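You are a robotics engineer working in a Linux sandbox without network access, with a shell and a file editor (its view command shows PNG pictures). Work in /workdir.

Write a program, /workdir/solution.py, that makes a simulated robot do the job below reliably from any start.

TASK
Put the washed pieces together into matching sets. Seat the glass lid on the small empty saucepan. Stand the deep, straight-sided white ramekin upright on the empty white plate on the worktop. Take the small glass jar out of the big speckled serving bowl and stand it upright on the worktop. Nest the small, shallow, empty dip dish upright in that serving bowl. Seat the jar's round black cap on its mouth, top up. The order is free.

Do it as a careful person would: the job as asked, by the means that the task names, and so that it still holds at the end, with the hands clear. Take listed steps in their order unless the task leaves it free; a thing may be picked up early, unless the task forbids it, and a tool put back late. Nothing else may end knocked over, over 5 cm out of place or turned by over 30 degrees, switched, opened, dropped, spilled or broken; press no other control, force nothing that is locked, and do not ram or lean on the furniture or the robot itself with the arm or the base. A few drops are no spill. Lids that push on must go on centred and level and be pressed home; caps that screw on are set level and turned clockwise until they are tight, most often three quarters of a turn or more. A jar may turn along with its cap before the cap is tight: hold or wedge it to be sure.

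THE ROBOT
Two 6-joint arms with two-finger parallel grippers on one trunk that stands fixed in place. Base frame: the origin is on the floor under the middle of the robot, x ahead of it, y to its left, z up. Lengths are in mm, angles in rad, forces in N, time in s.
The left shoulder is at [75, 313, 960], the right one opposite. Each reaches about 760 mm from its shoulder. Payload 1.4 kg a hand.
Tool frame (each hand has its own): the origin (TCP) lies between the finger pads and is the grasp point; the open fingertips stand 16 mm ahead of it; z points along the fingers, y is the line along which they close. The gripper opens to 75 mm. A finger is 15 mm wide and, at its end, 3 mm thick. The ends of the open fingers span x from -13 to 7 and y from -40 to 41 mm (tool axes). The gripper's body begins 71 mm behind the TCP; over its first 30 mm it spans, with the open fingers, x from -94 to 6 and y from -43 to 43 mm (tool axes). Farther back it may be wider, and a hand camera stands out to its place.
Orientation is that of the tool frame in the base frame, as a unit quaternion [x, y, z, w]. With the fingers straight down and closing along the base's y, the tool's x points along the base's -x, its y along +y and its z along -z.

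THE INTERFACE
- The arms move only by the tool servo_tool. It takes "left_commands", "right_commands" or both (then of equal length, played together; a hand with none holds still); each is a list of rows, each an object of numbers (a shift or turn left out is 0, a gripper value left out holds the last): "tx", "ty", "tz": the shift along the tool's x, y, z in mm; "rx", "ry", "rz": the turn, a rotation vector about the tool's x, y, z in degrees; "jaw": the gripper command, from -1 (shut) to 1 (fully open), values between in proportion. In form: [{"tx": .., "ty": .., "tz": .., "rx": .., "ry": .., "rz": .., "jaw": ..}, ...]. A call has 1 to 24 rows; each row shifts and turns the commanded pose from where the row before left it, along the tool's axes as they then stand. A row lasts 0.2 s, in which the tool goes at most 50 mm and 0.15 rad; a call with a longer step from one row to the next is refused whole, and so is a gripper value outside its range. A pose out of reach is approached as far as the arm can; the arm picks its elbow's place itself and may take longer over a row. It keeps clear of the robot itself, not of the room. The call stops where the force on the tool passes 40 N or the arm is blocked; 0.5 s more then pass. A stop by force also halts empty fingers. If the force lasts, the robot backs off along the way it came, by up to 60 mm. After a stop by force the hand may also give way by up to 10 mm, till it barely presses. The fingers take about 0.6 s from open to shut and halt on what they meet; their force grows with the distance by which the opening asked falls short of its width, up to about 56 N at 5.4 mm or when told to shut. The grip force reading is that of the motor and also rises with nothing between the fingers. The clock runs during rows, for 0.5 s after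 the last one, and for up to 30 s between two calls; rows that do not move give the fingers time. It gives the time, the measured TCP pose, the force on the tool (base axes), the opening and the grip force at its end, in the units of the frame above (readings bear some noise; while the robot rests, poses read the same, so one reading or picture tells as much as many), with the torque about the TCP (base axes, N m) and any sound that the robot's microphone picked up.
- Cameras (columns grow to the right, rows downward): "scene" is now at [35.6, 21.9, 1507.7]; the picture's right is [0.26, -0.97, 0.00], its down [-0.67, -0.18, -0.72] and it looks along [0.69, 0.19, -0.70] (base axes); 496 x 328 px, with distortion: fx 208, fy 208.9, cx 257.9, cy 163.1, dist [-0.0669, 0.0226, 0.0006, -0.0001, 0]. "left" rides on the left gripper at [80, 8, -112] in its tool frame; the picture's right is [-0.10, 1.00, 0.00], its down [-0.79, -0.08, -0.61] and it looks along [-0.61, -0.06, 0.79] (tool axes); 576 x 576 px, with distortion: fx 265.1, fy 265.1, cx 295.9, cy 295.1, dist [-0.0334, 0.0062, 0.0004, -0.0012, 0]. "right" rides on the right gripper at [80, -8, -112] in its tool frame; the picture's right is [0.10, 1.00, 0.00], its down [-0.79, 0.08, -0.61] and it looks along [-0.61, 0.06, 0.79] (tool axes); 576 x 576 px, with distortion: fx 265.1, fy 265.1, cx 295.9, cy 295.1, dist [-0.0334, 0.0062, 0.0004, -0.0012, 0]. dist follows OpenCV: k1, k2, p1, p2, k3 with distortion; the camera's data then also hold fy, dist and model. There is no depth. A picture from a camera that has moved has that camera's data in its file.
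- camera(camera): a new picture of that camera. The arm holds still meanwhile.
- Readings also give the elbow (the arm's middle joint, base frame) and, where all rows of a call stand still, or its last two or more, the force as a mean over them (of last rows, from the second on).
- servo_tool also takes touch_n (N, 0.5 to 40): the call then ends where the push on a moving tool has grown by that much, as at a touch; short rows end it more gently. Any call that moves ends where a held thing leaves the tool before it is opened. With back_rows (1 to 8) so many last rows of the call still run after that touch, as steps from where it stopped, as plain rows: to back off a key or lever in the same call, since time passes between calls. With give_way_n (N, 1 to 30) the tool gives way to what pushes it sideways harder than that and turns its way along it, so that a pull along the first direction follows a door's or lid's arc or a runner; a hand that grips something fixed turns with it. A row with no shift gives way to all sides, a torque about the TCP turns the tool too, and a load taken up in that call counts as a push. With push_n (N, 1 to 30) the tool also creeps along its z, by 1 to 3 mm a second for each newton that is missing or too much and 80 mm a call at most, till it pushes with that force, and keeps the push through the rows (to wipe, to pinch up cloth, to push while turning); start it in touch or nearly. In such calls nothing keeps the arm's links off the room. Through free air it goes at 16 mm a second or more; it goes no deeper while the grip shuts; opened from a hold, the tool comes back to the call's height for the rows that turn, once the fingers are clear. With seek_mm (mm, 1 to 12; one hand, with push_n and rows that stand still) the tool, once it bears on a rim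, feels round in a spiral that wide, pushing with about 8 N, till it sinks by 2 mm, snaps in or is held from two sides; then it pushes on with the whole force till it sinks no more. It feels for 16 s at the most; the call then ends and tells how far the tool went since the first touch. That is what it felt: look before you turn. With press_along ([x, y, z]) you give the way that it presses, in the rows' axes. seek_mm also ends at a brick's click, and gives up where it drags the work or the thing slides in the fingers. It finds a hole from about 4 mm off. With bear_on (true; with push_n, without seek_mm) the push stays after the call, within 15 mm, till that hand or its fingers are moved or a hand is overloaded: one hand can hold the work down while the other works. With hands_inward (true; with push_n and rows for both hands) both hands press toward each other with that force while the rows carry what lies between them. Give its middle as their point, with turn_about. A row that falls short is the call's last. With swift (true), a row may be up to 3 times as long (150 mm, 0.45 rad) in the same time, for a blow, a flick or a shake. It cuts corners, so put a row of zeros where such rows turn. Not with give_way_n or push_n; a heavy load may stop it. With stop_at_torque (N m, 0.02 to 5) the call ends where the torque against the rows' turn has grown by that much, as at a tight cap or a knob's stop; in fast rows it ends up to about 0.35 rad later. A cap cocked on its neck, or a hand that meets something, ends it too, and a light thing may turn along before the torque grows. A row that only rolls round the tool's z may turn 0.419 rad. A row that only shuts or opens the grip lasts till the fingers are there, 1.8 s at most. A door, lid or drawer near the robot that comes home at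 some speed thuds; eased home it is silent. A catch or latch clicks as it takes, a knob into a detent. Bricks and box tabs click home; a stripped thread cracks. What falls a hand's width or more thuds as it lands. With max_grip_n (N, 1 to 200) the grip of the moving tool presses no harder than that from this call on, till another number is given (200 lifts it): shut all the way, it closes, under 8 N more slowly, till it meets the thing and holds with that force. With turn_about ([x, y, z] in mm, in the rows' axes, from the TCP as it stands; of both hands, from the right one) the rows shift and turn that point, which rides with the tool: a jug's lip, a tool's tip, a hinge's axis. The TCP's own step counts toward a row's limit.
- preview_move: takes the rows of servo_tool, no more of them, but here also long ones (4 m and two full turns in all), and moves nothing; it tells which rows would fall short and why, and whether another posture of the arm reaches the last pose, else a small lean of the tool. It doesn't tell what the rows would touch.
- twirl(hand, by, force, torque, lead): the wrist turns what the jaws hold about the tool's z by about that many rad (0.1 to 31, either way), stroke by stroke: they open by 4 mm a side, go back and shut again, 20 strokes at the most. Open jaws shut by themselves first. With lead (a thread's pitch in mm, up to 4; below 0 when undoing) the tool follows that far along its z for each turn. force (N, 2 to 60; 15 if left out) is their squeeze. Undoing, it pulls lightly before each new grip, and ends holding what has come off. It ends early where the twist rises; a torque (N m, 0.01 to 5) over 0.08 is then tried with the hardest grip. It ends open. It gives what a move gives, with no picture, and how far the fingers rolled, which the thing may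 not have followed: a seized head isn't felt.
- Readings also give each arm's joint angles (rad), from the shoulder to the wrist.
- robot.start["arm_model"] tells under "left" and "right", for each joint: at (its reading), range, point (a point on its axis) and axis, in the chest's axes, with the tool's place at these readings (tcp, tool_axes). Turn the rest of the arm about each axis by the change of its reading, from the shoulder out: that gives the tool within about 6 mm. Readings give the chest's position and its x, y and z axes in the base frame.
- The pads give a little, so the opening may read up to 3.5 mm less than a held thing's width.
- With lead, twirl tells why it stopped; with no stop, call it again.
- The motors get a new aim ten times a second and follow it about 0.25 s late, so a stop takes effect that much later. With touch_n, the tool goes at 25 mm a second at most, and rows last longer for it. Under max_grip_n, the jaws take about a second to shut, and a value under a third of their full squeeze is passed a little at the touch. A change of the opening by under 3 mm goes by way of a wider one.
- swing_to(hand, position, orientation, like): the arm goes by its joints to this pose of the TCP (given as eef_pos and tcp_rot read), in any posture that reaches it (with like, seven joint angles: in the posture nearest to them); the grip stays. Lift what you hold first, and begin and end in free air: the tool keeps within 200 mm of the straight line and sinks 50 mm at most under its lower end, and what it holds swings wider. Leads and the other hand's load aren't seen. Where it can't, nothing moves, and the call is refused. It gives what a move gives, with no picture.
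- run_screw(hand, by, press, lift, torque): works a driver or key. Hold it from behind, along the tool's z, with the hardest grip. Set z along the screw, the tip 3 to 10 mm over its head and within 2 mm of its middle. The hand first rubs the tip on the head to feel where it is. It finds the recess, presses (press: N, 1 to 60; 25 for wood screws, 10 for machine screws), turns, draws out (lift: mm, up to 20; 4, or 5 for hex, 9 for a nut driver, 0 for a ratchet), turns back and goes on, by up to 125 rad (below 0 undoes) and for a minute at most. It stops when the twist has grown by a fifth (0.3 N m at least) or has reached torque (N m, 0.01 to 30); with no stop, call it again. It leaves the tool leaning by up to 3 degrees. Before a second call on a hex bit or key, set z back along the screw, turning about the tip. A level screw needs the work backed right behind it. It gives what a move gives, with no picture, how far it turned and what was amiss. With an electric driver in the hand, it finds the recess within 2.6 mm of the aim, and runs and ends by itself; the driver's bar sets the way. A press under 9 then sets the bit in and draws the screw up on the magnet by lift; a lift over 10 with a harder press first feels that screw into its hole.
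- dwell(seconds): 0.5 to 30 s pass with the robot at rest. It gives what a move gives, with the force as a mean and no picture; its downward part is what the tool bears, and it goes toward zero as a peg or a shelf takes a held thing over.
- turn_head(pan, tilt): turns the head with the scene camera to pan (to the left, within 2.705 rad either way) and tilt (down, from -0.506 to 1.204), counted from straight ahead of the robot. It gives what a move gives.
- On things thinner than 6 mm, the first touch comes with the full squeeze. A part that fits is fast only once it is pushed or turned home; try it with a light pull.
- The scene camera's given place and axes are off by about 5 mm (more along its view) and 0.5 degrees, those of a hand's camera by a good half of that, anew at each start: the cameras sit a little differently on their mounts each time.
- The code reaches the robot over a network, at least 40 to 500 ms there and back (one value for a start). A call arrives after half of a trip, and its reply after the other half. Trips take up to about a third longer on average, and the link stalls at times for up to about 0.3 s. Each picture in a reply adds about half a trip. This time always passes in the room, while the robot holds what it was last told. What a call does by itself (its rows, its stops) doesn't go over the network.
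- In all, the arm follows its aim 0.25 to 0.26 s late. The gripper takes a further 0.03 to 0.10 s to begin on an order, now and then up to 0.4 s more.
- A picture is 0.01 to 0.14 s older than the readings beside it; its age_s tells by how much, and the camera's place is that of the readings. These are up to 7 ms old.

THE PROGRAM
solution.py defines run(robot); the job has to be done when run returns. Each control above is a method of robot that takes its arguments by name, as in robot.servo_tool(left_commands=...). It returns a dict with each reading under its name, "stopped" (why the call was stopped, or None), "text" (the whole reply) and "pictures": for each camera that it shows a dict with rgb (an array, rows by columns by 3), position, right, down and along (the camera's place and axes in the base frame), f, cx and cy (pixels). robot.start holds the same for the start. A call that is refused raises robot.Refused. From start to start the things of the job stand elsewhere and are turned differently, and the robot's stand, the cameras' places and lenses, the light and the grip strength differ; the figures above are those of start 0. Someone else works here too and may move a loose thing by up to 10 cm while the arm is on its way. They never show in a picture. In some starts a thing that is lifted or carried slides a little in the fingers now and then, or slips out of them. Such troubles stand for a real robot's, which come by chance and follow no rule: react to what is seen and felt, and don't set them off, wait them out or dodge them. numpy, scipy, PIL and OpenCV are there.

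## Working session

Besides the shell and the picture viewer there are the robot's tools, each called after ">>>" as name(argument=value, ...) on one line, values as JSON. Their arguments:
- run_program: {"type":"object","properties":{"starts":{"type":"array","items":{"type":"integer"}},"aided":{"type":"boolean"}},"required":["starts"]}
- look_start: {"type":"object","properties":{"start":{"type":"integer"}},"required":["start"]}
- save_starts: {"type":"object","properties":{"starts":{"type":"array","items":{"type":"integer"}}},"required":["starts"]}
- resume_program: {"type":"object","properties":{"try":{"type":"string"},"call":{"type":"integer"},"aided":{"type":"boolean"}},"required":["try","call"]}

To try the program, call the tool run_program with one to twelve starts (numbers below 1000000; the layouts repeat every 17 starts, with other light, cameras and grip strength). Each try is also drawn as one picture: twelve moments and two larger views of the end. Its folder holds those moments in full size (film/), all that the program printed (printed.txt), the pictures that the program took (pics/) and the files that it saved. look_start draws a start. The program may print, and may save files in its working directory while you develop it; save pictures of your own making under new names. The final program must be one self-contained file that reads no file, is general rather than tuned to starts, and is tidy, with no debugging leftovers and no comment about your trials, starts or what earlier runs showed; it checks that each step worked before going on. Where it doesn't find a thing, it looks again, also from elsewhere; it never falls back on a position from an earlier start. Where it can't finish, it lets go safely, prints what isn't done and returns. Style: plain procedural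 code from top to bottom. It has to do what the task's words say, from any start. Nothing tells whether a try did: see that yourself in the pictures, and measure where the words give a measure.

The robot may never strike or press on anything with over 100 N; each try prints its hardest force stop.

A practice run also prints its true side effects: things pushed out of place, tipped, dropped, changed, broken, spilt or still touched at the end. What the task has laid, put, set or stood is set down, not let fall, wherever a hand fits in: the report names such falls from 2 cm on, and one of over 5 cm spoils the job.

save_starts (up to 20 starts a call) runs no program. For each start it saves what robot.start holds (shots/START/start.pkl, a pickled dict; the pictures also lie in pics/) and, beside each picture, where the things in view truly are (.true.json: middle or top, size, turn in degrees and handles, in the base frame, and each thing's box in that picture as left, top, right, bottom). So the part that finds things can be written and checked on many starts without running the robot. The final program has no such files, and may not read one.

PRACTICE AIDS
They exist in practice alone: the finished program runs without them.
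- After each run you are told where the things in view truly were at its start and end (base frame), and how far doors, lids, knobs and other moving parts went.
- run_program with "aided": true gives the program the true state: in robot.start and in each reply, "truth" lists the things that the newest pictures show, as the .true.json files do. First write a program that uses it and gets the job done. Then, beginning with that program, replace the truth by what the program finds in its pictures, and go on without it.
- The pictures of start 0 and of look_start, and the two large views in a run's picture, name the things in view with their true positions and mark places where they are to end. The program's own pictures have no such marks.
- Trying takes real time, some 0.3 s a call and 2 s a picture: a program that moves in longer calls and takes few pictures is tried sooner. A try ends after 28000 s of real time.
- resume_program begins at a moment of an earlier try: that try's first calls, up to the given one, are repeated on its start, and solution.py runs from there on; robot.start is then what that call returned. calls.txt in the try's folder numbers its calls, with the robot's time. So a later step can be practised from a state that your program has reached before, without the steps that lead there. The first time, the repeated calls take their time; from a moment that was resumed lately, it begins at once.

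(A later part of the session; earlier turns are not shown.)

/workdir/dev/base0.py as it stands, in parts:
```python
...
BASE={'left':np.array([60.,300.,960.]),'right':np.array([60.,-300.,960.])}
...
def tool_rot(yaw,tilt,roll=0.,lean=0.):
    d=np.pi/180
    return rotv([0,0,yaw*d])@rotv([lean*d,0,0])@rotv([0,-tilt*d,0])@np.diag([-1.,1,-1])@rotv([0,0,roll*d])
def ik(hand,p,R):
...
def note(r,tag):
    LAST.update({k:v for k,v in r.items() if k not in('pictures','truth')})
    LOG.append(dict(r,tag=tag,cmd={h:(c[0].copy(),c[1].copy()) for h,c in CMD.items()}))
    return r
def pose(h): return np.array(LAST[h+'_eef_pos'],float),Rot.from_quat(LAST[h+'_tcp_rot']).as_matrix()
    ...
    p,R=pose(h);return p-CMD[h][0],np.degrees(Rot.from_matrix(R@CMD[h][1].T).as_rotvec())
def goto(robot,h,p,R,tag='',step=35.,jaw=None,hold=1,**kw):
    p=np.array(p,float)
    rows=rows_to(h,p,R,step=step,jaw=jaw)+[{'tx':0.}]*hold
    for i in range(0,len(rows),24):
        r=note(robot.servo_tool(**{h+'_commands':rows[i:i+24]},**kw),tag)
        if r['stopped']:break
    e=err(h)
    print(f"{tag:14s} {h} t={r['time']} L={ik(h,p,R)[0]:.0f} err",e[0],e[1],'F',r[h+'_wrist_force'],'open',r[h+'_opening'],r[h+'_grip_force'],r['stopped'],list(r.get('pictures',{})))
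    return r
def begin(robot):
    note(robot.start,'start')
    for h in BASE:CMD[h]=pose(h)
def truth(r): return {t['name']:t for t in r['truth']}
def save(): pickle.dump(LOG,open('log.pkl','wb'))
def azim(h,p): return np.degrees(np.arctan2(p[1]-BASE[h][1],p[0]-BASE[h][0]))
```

View /workdir/runs/003_start0/film.png

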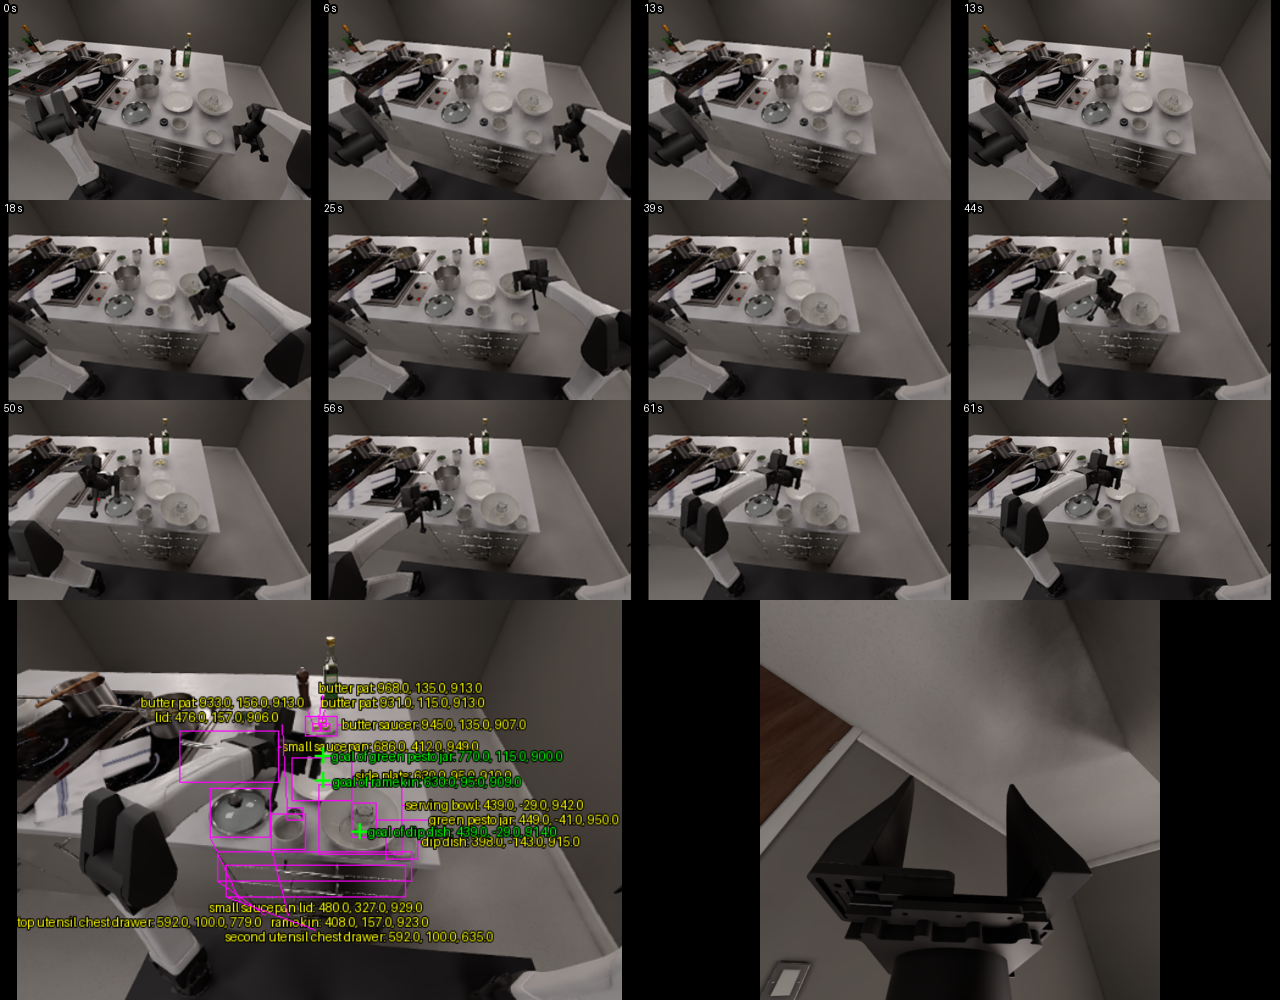

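```bash
cd /workdir/dev; python3 - <<'E'
s=open('base0.py').read()
s=s.replace("""    p=np.array(p,float)
    rows=rows_to""","""    p=np.array(p,float)
    L,q=ik(h,p,R)
    if L>512 or abs(q[3])>1.5 or abs(q[4])>1.5 or abs(q[5])>2.0: print('SKIP',tag,L,q);return
    if not keep: CMD[h]=pose(h)
    rows=rows_to""").replace("hold=1,**kw","hold=1,keep=False,**kw")
s=s.replace("r['stopped'],list(r.get('pictures',{})))","r['stopped'],[l for l in r['text'].split('\\n') if 'reach' in l or 'sound' in l or 'heard' in l])")
open('base0.py','w').write(s)
E
cat > ex1.py <<'E'
def run(robot):
    begin(robot)
    T=truth(robot.start)
    try:
        for h in BASE:
            p,R=CMD[h]
            goto(robot,h,[p[0]-20,p[1],max(p[2],980)],R,'up')
            s=1 if h=='left' else -1
            goto(robot,h,[230,s*560,1080],tool_rot(s*55,25),'park')
        r=note(robot.turn_head(pan=0.1,tilt=0.85),'head')
        r=note(robot.camera(camera='scene'),'scene')
        def look(h,name,z,tilt,back,dyaw=0,off=(0,0)):
            c=np.array(T[name]['centre']);c[2]=z;c[:2]+=off
            R=tool_rot(azim(h,c)+dyaw,tilt)
            if goto(robot,h,c-back*R[:,2],R,name,hold=2):
                note(robot.camera(camera=h),'pic '+name)
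        look('right','dip dish',930,25,140)
        look('right','dip dish',930,15,50)
        look('right','dip dish',940,45,50)
        look('right','dip dish',1030,45,50)
        look('right','green pesto jar',1040,50,110)
        look('right','green pesto jar',1000,50,60)
        look('right','green pesto jar',1040,50,150)
        look('right','ramekin',946,35,140)
        look('right','ramekin',946,35,50)
        look('right','ramekin',1000,35,140)
        goto(robot,'right',[230,-560,1080],tool_rot(-55,25),'park')
        look('left','lid',1000,30,100)
        look('left','lid',913,15,50)
        look('left','lid',935,50,50)
        look('left','lid',1000,30,100)
        look('left','small saucepan lid',1000,30,100)
        look('left','small saucepan lid',958,30,50)
        look('left','small saucepan lid',955,55,40)
        look('left','small saucepan lid',1020,55,60)
        look('left','small saucepan',1060,55,140,off=(0,-83))
        look('left','small saucepan',1010,50,120,off=(0,-83))
        look('left','side plate',1010,50,120)
    finally:
        save()
E
cat base0.py ex1.py > ../solution.py
```

```text
(no output)
```

>>> run_program(starts=[0], aided=true)

```text
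start 0: the program ran to its end; ended at 64 s after 49 calls; force stops 0; side effects: none; picture: runs/004_start0/film.png
truly, at the start (base frame, mm): small saucepan lid middle [478.0, 327.0, 929.0], turned -97.0 degrees; small saucepan middle [686.0, 412.0, 949.0], turned 90.0 degrees; ramekin middle [440.0, 50.0, 923.0], turned -90.0 degrees; side plate middle [630.0, 95.0, 910.0], turned -90.0 degrees; green pesto jar middle [630.0, -125.0, 950.0], turned -90.0 degrees; right worktop top [770.0, 115.0, 900.0], turned -90.0 degrees; dip dish middle [410.0, -134.0, 915.0], turned 104.0 degrees; serving bowl middle [630.0, -125.0, 942.0], turned -90.0 degrees; lid middle [450.0, 140.0, 906.0], turned -90.0 degrees; inset hob front knob middle [515.0, 538.0, 920.0], turned to 0.0 degrees (shut 0.0, open 240.0); hob isolator switch middle [600.0, -281.0, 720.0], turned to 90.0 degrees (shut 0.0, open 90.0); inset hob rear knob middle [620.0, 538.0, 920.0], turned to 0.0 degrees (shut 0.0, open 240.0); right pan cupboard door middle [394.0, 638.0, 510.0], turned to 0.0 degrees (shut 0.0, open 108.0); striped tea towel middle [592.0, 899.0, 915.0], its own corners [[794.0, 860.0, 913.0], [824.0, 835.0, 913.0], [518.0, 810.0, 913.0], [472.0, 796.0, 915.0]], 38% lying open
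truly, at the end (base frame, mm): small saucepan lid middle [478.0, 327.0, 929.0], turned -97.0 degrees; small saucepan middle [686.0, 412.0, 949.0], turned 90.0 degrees; ramekin middle [440.0, 50.0, 923.0], turned -90.0 degrees; side plate middle [630.0, 95.0, 910.0], turned -90.0 degrees; green pesto jar middle [630.0, -125.0, 950.0], turned -90.0 degrees; right worktop top [770.0, 115.0, 900.0], turned -90.0 degrees; dip dish middle [468.0, -182.0, 915.0], turned 109.0 degrees; serving bowl middle [630.0, -125.0, 942.0], turned -90.0 degrees; lid middle [450.0, 140.0, 906.0], turned -90.0 degrees; top utensil chest drawer middle [592.0, 100.0, 779.0], slid to 0.0 (shut 0.0, open 475.0); butter pat middle [931.0, 115.0, 913.0]; butter pat middle [933.0, 156.0, 913.0]; butter saucer middle [945.0, 135.0, 907.0], turned -90.0 degrees
truly, parts that move: inset hob front knob turns from 0 (shut) to 240 (open) degrees: 0 at the start, 0 to 0 on the way, 0 at the end; hob isolator switch turns from 0 (shut) to 90 (open) degrees: 90 at the start, 90 to 90 on the way, 90 at the end; inset hob rear knob turns from 0 (shut) to 240 (open) degrees: 0 at the start, 0 to 0 on the way, 0 at the end; right pan cupboard door turns from 0 (shut) to 108 (open) degrees: 0 at the start, 0 to 0 on the way, 0 at the end; top utensil chest drawer slides from 0 (shut) to 475 (open) mm: 0 at the start, 0 to 0 on the way, 0 at the end; second utensil chest drawer slides from 0 (shut) to 475 (open) mm: 0 at the start, 0 to 0 on the way, 0 at the end
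     right t=15.6 L=425 err [-2.01  2.15  2.1 ] [ 0.09 -0.08  0.63] F [-3.8, -1.6, -2.3] open 75.0 0.0 None []
dip dish       right t=18.0 L=290 err [ 4.74  3.75 -0.36] [0.05 0.3  0.31] F [3.4, 2.1, 0.7] open 75.0 0.0 None []
dip dish       right t=19.9 L=362 err [-1.26 -2.15 -6.56] [-0.28  0.22 -0.07] F [0.1, 0.6, -1.9] open 75.0 0.0 None []
green pesto jar right t=22.4 L=477 err [-2.95  0.93  8.29] [ 0.33 -1.11  0.27] F [-5.5, -0.8, -3.7] open 75.0 0.0 None []
green pesto jar right t=24.4 L=460 err [-1.86 -0.31  5.33] [ 0.12 -0.11 -0.14] F [-0.6, -0.1, 1.2] open 75.0 0.1 None []
green pesto jar right t=26.5 L=476 err [  7.85   1.52 -13.82] [-0.24  1.24 -0.09] F [-0.5, 0.8, -2.6] open 75.0 0.1 None []
ramekin        right t=29.2 L=451 err [-1.84 -2.4  11.32] [ 0.68 -1.37 -0.19] F [-0.3, -0.8, 0.1] open 75.0 0.0 None []
ramekin        right t=31.1 L=443 err [-0.41  0.23  1.74] [-0.25 -0.3  -0.24] F [0.3, -1.5, 1.3] open 75.0 0.1 None []
ramekin        right t=33.3 L=491 err [ 2.06  0.6  -9.28] [-0.51  0.69  0.21] F [-1.9, -1.1, -3.8] open 75.0 0.1 None []
park           right t=37.9 L=424 err [0.5 5.5 0.6] [0.5 0.7 0.5] F [-1.3, 3.3, -3.2] open 75.0 0.0 None []
lid            left t=41.6 L=447 err [-4.64  4.42 -0.8 ] [0.25 0.13 1.01] F [-3.2, 1.2, -3.2] open 75.0 0.0 None []
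lid            left t=43.7 L=443 err [ 6.37 -2.11  5.4 ] [-0.01 -0.94 -0.24] F [-0.1, -0.6, 1.7] open 75.0 0.0 None []
lid            left t=46.1 L=285 err [ 3.04 -1.64 -2.14] [ 0.25  0.69 -0.03] F [3.3, -0.4, 2.0] open 75.0 0.1 None []
lid            left t=48.2 L=447 err [-2.34  1.82 -1.9 ] [-0.16 -0.48 -0.17] F [-3.7, 0.6, -3.1] open 75.0 0.1 None []
small saucepan lid left t=50.6 L=446 err [-1.1  -2.78  2.1 ] [ 0.34 -0.37 -0.05] F [-4.3, -0.5, -3.2] open 75.0 0.0 None []
small saucepan lid left t=52.5 L=399 err [ 0.35 -1.19  3.7 ] [-0.07  0.09  0.08] F [0.6, -1.2, 1.3] open 75.0 0.0 None []
small saucepan lid left t=54.7 L=273 err [ 2.5   1.21 -6.34] [-0.29  0.84 -0.21] F [2.2, -0.6, 0.0] open 75.0 0.1 None []
small saucepan lid left t=56.6 L=322 err [-0.75  0.07 -5.31] [-0.11  0.07 -0.01] F [-0.4, 1.1, -2.9] open 75.0 0.1 None []
small saucepan left t=59.0 L=478 err [-5.54  1.41 11.6 ] [-0.08 -0.95  0.27] F [-4.8, 0.8, -3.3] open 75.0 0.0 None []
small saucepan left t=61.0 L=478 err [-0.97 -2.15  0.97] [ 0.11  0.46 -0.2 ] F [-4.2, 0.4, -2.4] open 75.0 0.1 None []
side plate     left t=63.5 L=462 err [ 0.9   0.39 -5.33] [ 0.2   0.48 -0.38] F [-2.7, 2.0, -2.9] open 75.0 0.3 None []
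```

```bash
cd /workdir/runs; ls; cd $(ls | tail -1); cat printed.txt; ls pics | grep png
```

```text
002_start11
003_start0
004_start0
up             left t=1.4 L=437 err [-2.3 -2.1 -5. ] [-0.69  0.69  0.11] F [-0.4, -1.2, -2.5] open 75.0 0.0 None []
park           left t=4.1 L=424 err [2.5 1.6 2.9] [ 0.37 -0.38 -0.74] F [1.4, 0.9, 0.8] open 75.0 0.1 None []
up             right t=5.6 L=429 err [-3.   0.7 -7.2] [-0.    0.92  0.11] F [0.4, -0.6, -1.0] open 75.0 0.0 None []
park           right t=8.5 L=424 err [-3.2  0.3  2.6] [ 0.33 -0.48 -0.31] F [-0.3, 1.7, -1.7] open 75.0 0.2 None []
dip dish       right t=13.7 L=415 err [ 0.66 -4.55 -1.38] [-0.48 -0.17 -0.66] F [-2.6, -2.4, -2.7] open 75.0 0.0 None []
dip dish       right t=15.6 L=425 err [-2.01  2.15  2.1 ] [ 0.09 -0.08  0.63] F [-3.8, -1.6, -2.3] open 75.0 0.0 None []
dip dish       right t=18.0 L=290 err [ 4.74  3.75 -0.36] [0.05 0.3  0.31] F [3.4, 2.1, 0.7] open 75.0 0.0 None []
dip dish       right t=19.9 L=362 err [-1.26 -2.15 -6.56] [-0.28  0.22 -0.07] F [0.1, 0.6, -1.9] open 75.0 0.0 None []
green pesto jar right t=22.4 L=477 err [-2.95  0.93  8.29] [ 0.33 -1.11  0.27] F [-5.5, -0.8, -3.7] open 75.0 0.0 None []
green pesto jar right t=24.4 L=460 err [-1.86 -0.31  5.33] [ 0.12 -0.11 -0.14] F [-0.6, -0.1, 1.2] open 75.0 0.1 None []
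green pesto jar right t=26.5 L=476 err [  7.85   1.52 -13.82] [-0.24  1.24 -0.09] F [-0.5, 0.8, -2.6] open 75.0 0.1 None []
ramekin        right t=29.2 L=451 err [-1.84 -2.4  11.32] [ 0.68 -1.37 -0.19] F [-0.3, -0.8, 0.1] open 75.0 0.0 None []
ramekin        right t=31.1 L=443 err [-0.41  0.23  1.74] [-0.25 -0.3  -0.24] F [0.3, -1.5, 1.3] open 75.0 0.1 None []
ramekin        right t=33.3 L=491 err [ 2.06  0.6  -9.28] [-0.51  0.69  0.21] F [-1.9, -1.1, -3.8] open 75.0 0.1 None []
park           right t=37.9 L=424 err [0.5 5.5 0.6] [0.5 0.7 0.5] F [-1.3, 3.3, -3.2] open 75.0 0.0 None []
lid            left t=41.6 L=447 err [-4.64  4.42 -0.8 ] [0.25 0.13 1.01] F [-3.2, 1.2, -3.2] open 75.0 0.0 None []
lid            left t=43.7 L=443 err [ 6.37 -2.11  5.4 ] [-0.01 -0.94 -0.24] F [-0.1, -0.6, 1.7] open 75.0 0.0 None []
lid            left t=46.1 L=285 err [ 3.04 -1.64 -2.14] [ 0.25  0.69 -0.03] F [3.3, -0.4, 2.0] open 75.0 0.1 None []
lid            left t=48.2 L=447 err [-2.34  1.82 -1.9 ] [-0.16 -0.48 -0.17] F [-3.7, 0.6, -3.1] open 75.0 0.1 None []
small saucepan lid left t=50.6 L=446 err [-1.1  -2.78  2.1 ] [ 0.34 -0.37 -0.05] F [-4.3, -0.5, -3.2] open 75.0 0.0 None []
small saucepan lid left t=52.5 L=399 err [ 0.35 -1.19  3.7 ] [-0.07  0.09  0.08] F [0.6, -1.2, 1.3] open 75.0 0.0 None []
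small saucepan lid left t=54.7 L=273 err [ 2.5   1.21 -6.34] [-0.29  0.84 -0.21] F [2.2, -0.6, 0.0] open 75.0 0.1 None []
small saucepan lid left t=56.6 L=322 err [-0.75  0.07 -5.31] [-0.11  0.07 -0.01] F [-0.4, 1.1, -2.9] open 75.0 0.1 None []
small saucepan left t=59.0 L=478 err [-5.54  1.41 11.6 ] [-0.08 -0.95  0.27] F [-4.8, 0.8, -3.3] open 75.0 0.0 None []
small saucepan left t=61.0 L=478 err [-0.97 -2.15  0.97] [ 0.11  0.46 -0.2 ] F [-4.2, 0.4, -2.4] open 75.0 0.1 None []
side plate     left t=63.5 L=462 err [ 0.9   0.39 -5.33] [ 0.2   0.48 -0.38] F [-2.7, 2.0, -2.9] open 75.0 0.3 None []
000_left.png
000_right.png
000_scene.png
007_scene.png
009_right.png
012_right.png
014_right.png
016_right.png
019_right.png
021_right.png
023_right.png
026_right.png
028_right.png
030_right.png
034_left.png
037_left.png
039_left.png
041_left.png
044_left.png
046_left.png
048_left.png
051_left.png
053_left.png
055_left.png
058_left.png
```

```bash
cd /workdir/dev; cat > grid.py <<'E'
import cv2,sys,numpy as np
def grid(files,out,cols=3,crop=None,scale=1):
    ims=[]
    for f in files:
        im=cv2.imread(f) if isinstance(f,str) else f
        if crop: im=im[crop[1]:crop[3],crop[0]:crop[2]]
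        if scale!=1: im=cv2.resize(im,None,fx=scale,fy=scale,interpolation=cv2.INTER_CUBIC if scale>1 else cv2.INTER_AREA)
        ims.append(im)
    H=max(i.shape[0] for i in ims);W=max(i.shape[1] for i in ims)
    ims=[cv2.copyMakeBorder(i,0,H-i.shape[0],0,W-i.shape[1],0) for i in ims]
    while len(ims)%cols: ims.append(ims[0]*0)
    cv2.imwrite(out,np.vstack([np.hstack(ims[i:i+cols]) for i in range(0,len(ims),cols)]))
E
python3 -c "
from grid import *;import glob
f=sorted(glob.glob('../runs/004_start0/pics/*right.png'))[1:]
grid(f[:9],'/tmp/a.png',3,(0,0,576,440))
f=sorted(glob.glob('../runs/004_start0/pics/*left.png'))[1:]
grid([f[i] for i in (0,1,2,4,5,6,8,9,10)],'/tmp/b.png',3,(0,0,576,440))
"
```

```text
(no output)
```

View /tmp/a.png

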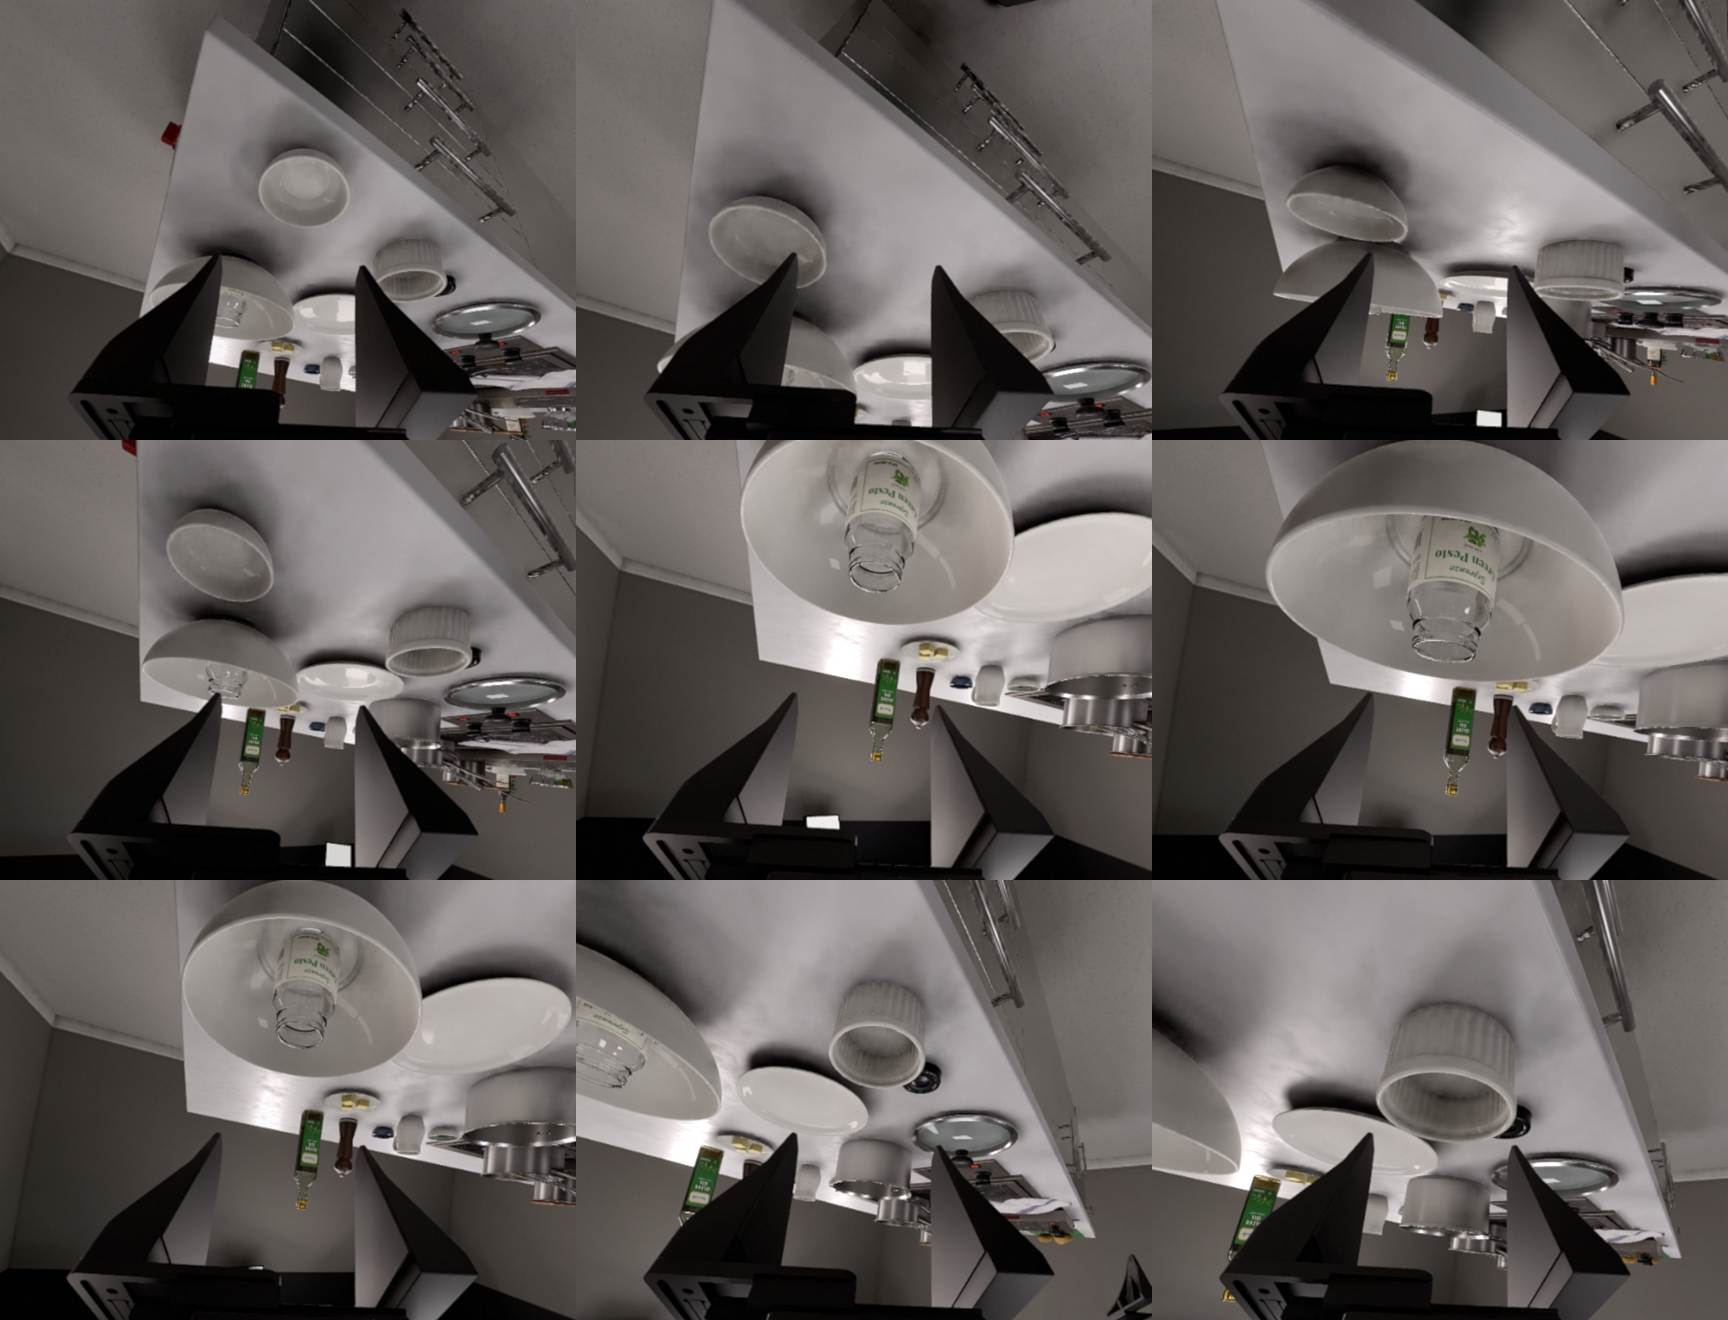

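View /tmp/b.png

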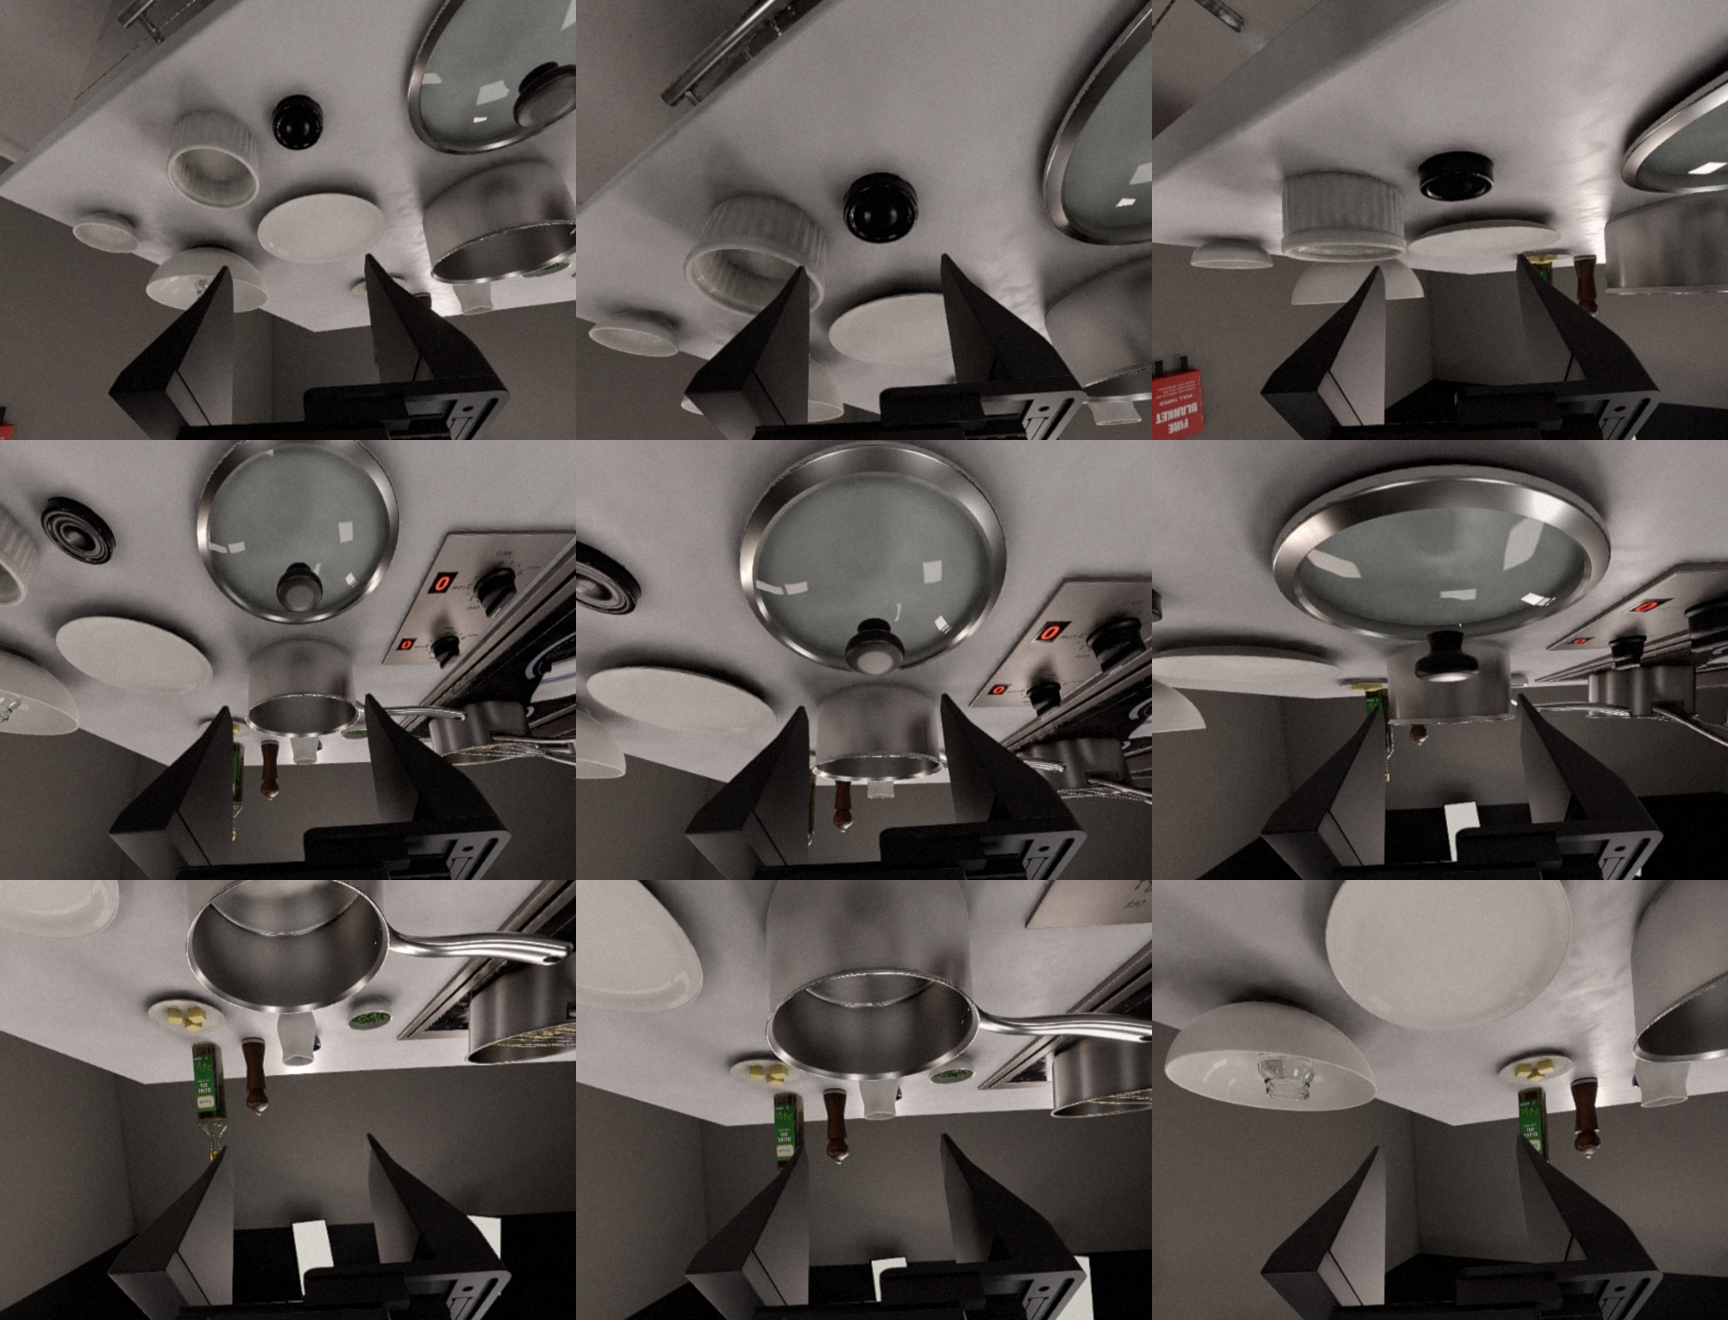

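```bash
cd /workdir/dev; cat > ov.py <<'E'
import numpy as np,cv2,pickle
from grid import grid
from base0 import *
def project(P,X):
    A=np.array([P['right'],P['down'],P['along']]);c=(X-P['position'])@A.T
    z=np.maximum(c[...,2],1e-3);x=c[...,0]/z;y=c[...,1]/z;r2=x*x+y*y;k1,k2,p1,p2,k3=P['dist']
    g=1+k1*r2+k2*r2*r2
    u=np.stack([P['f']*(x*g+2*p1*x*y+p2*(r2+2*x*x))+P['cx'],P['fy']*(y*g+p1*(r2+2*y*y)+2*p2*x*y)+P['cy']],-1)
    u[(c[...,2]<10)|(r2>3.5)]=np.nan
    return u
def centre(t):
    c=np.array(t['centre'][:2])
    if t['name']=='small saucepan':
        a=np.radians(t['yaw']);c=c-83*np.array([np.cos(a),np.sin(a)])
    return c
RIM={'small saucepan lid':[(90,906),(18,952)],'small saucepan':[(89,990)],'ramekin':[(44.5,945)],'side plate':[(99,919)],'green pesto jar':[(22,993)],'dip dish':[(42,930)],'serving bowl':[(105,984)],'lid':[(25.5,913),(25.5,900)]}
def overlay(r,cam,k=2):
    P=r['pictures'][cam];im=cv2.resize(P['rgb'][:,:,::-1].copy(),None,fx=k,fy=k,interpolation=cv2.INTER_CUBIC)
    a=np.linspace(0,2*np.pi,60)
    for t in r['truth']:
        for rad,z in RIM.get(t['name'],[]):
            c=centre(t);u=project(P,np.c_[c[0]+rad*np.cos(a),c[1]+rad*np.sin(a),z+0*a])
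            for v in u:
                if np.isfinite(v).all():cv2.circle(im,tuple(np.round((v+.5)*k-.5).astype(int)),1,(0,0,255),-1)
    return im
if __name__=='__main__':
    L=pickle.load(open('../runs/004_start0/log.pkl','rb'))
    R=[(r,c) for r in L[1:] for c in r.get('pictures',{})]
    grid([overlay(*R[i],1)[:400] for i in (0,1,5,8,9,11,14,15,19)],'/tmp/a.png',3)
    f='../runs/004_start0/pics/'
    I=lambda n,x,y,w:cv2.resize(cv2.imread(f+n+'.png')[y:y+w,x:x+w][::-1,::-1],(520,520),interpolation=cv2.INTER_CUBIC)
    g=lambda im:(255*(im/255.)**0.7).astype(np.uint8)
    grid([g(I('021_right',230,110,130)),g(I('046_left',250,165,95)),g(I('039_left',255,130,95)),I('014_right',125,135,140),I('039_left',120,150,140),I('046_left',110,10,130)],'/tmp/b.png',3)
E
python3 ov.py
```

```text
(no output)
```

View /tmp/a.png

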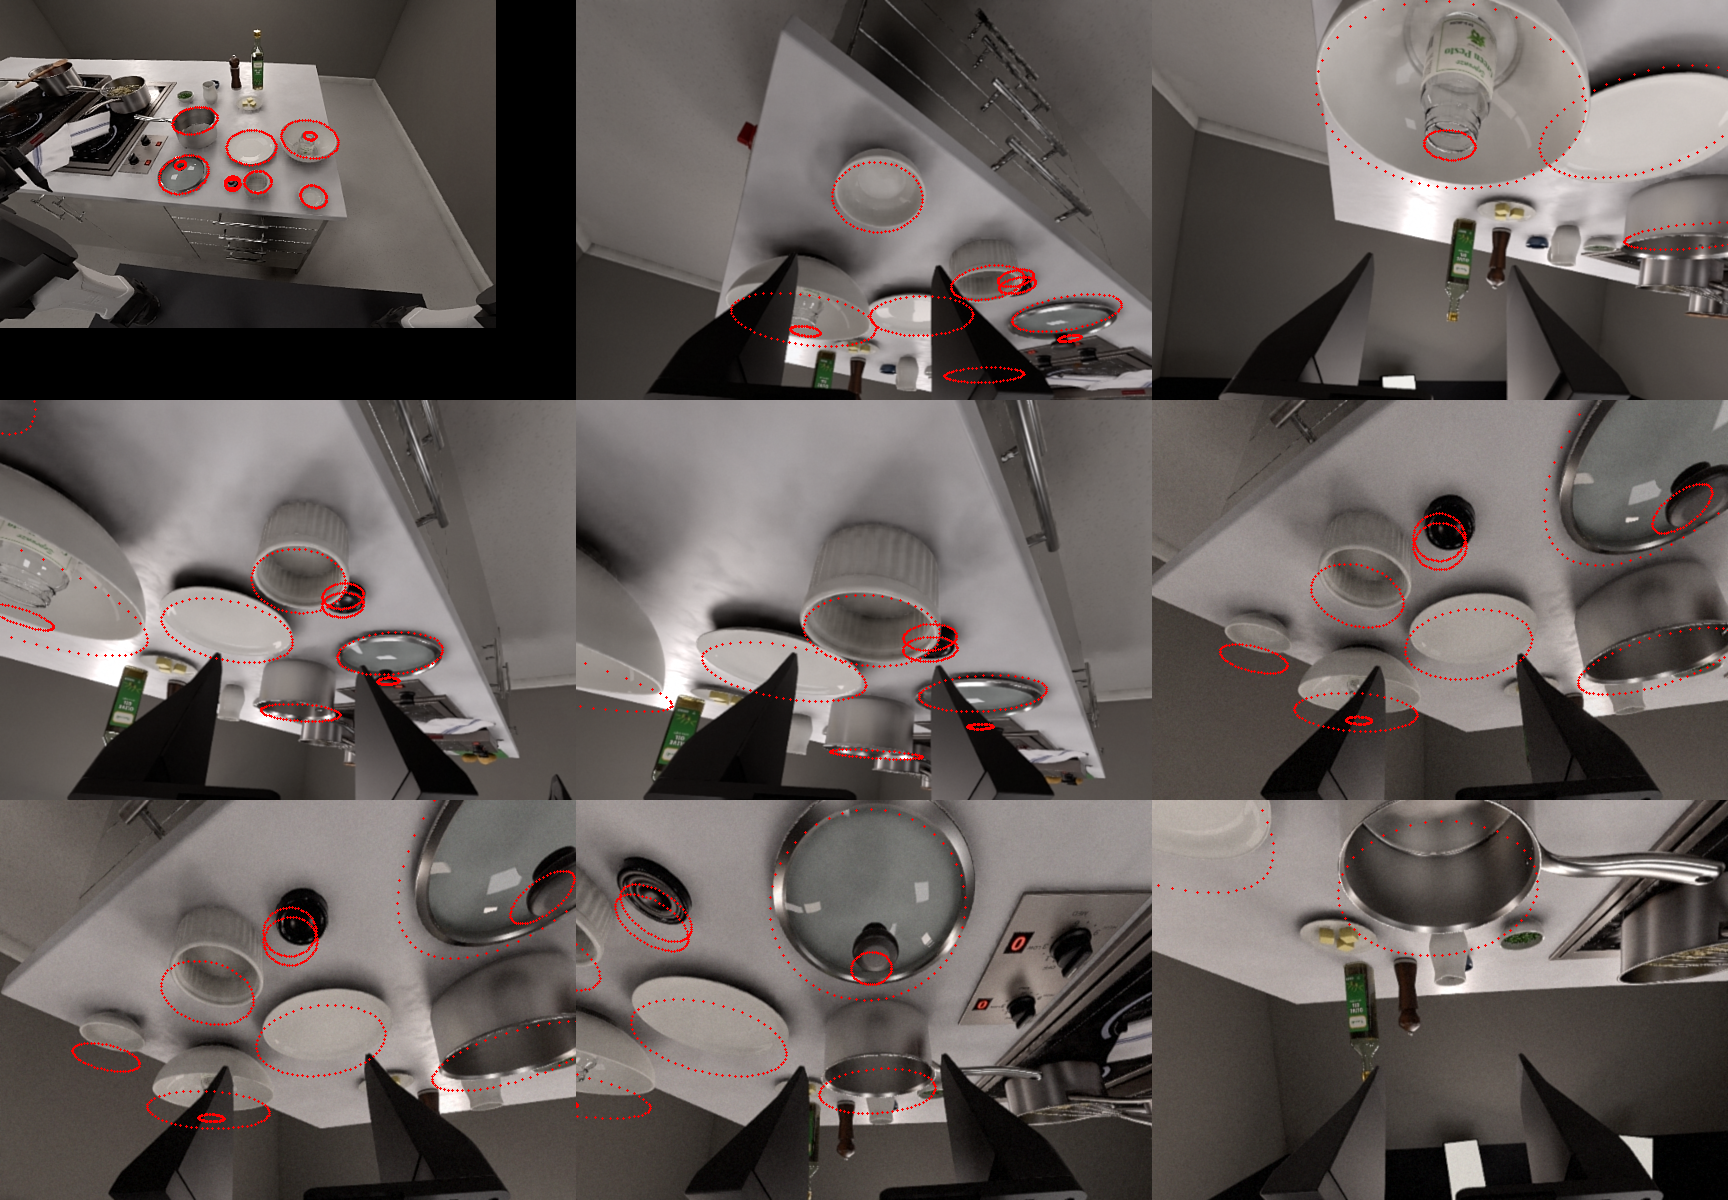

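View /tmp/b.png

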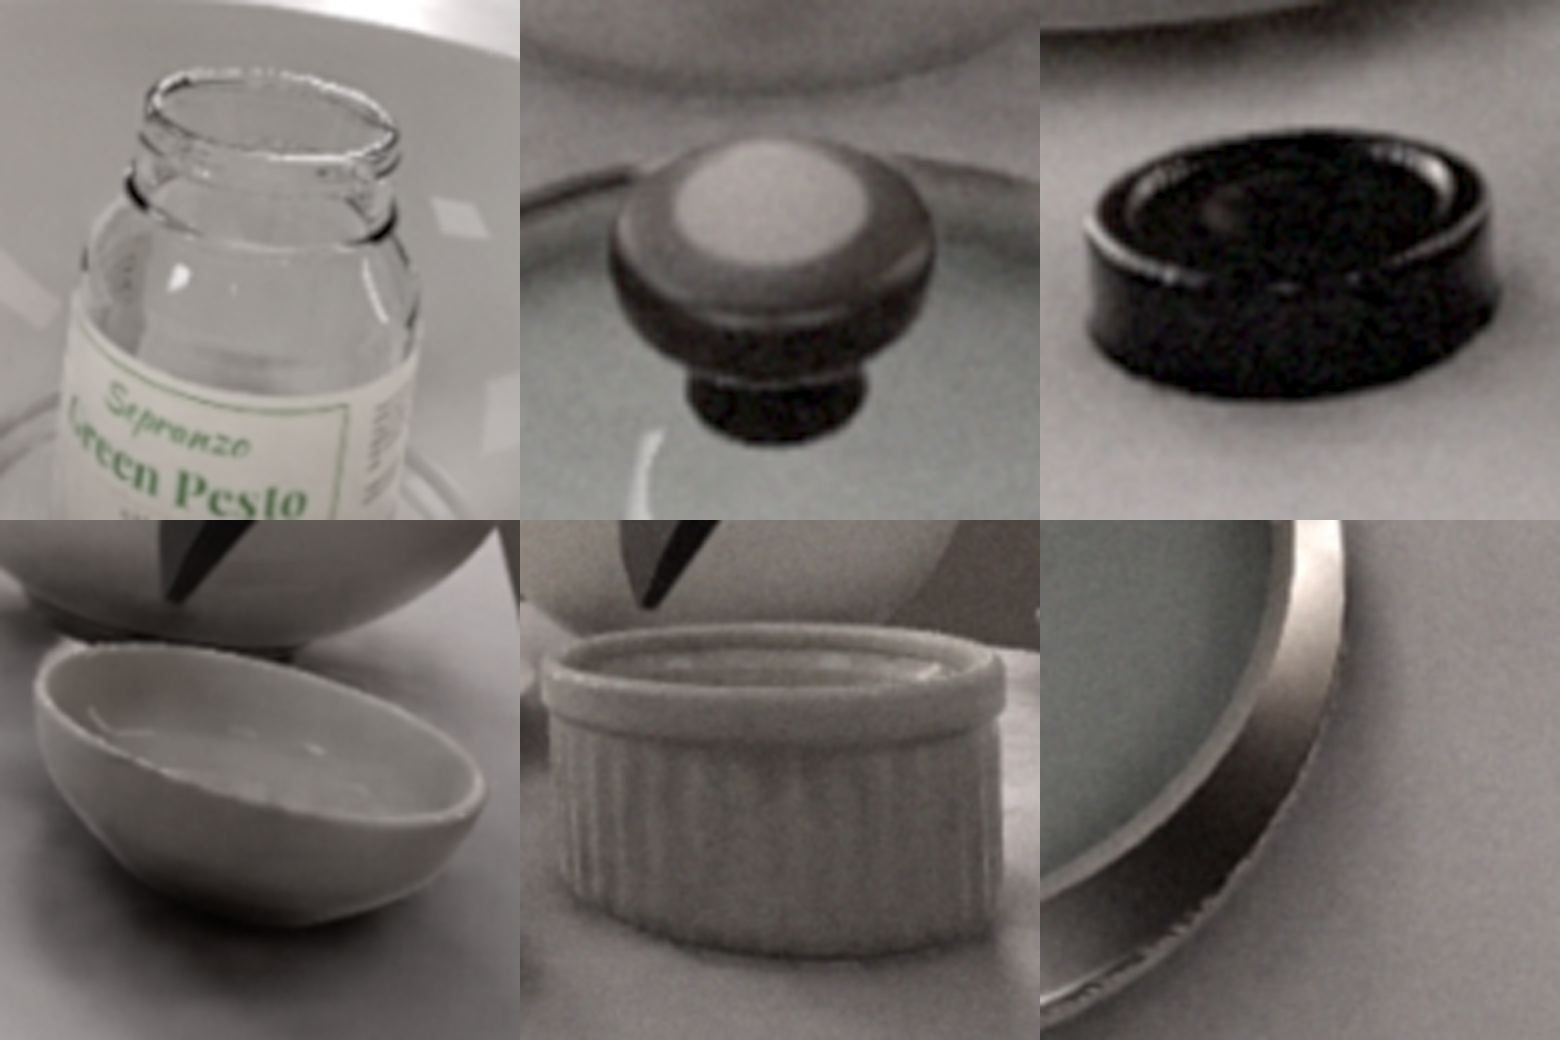

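```bash
cd /workdir/dev; cat > ex2.py <<'E'
def run(robot):
    begin(robot)
    try:
        for h in BASE:
            p,R=CMD[h]
            goto(robot,h,[p[0]-20,p[1],max(p[2],980)],R,'up')
            s=1 if h=='left' else -1
            goto(robot,h,[230,s*560,1080],tool_rot(s*55,25),'park')
        r=note(robot.turn_head(pan=0.0,tilt=0.85),'head')
        T=truth(note(robot.camera(camera='scene'),'scene'))
        def look(h,name,z,tilt,back,dyaw=0,off=(0,0),roll=0,jaw=None):
            c=np.array(T[name]['centre']);c[2]=z;c[:2]+=off
            R=tool_rot(azim(h,c)+dyaw,tilt,roll)
            if goto(robot,h,c-back*R[:,2],R,name,hold=2,jaw=jaw):
                T.update(truth(note(robot.camera(camera=h),'pic '+name)))
        look('right','dip dish',960,25,140)
        look('right','dip dish',940,10,70)
        look('right','dip dish',1000,30,70,roll=60)
        look('right','dip dish',1000,30,70,roll=-60)
        look('right','dip dish',1060,45,50)
        look('right','green pesto jar',1030,50,110)
        look('right','green pesto jar',1010,50,30,jaw=0)
        look('right','green pesto jar',1060,55,150,jaw=-1)
        look('right','side plate',1030,50,150,jaw=1)
        look('right','ramekin',960,30,100)
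        look('right','ramekin',1030,35,100,dyaw=25)
        goto(robot,'right',[230,-560,1080],tool_rot(-55,25),'park')
        look('left','lid',1000,30,100)
        look('left','lid',930,25,50)
        look('left','ramekin',1000,35,70,roll=-60)
        look('left','ramekin',1000,35,70,roll=60)
        look('left','small saucepan lid',1000,30,100)
        look('left','small saucepan lid',960,50,40,jaw=0)
        look('left','small saucepan lid',1040,55,60,jaw=-1)
        look('left','small saucepan',1040,55,140,off=(0,-83),jaw=1)
        goto(robot,'left',[330,200,1120],tool_rot(-30,50),'')
        goto(robot,'left',[400,0,1130],tool_rot(-55,85),'show',hold=2)
        goto(robot,'right',[250,-330,1120],tool_rot(20,50),'')
        goto(robot,'right',[330,-100,1200],tool_rot(35,62),'show',hold=2)
        note(robot.camera(camera='right'),'pic hand')
        note(robot.camera(camera='left'),'pic hand')
        note(robot.camera(camera='scene'),'pic hand')
    finally:
        save()
E
cat base0.py ex2.py > ../solution.py
```

```text
(no output)
```

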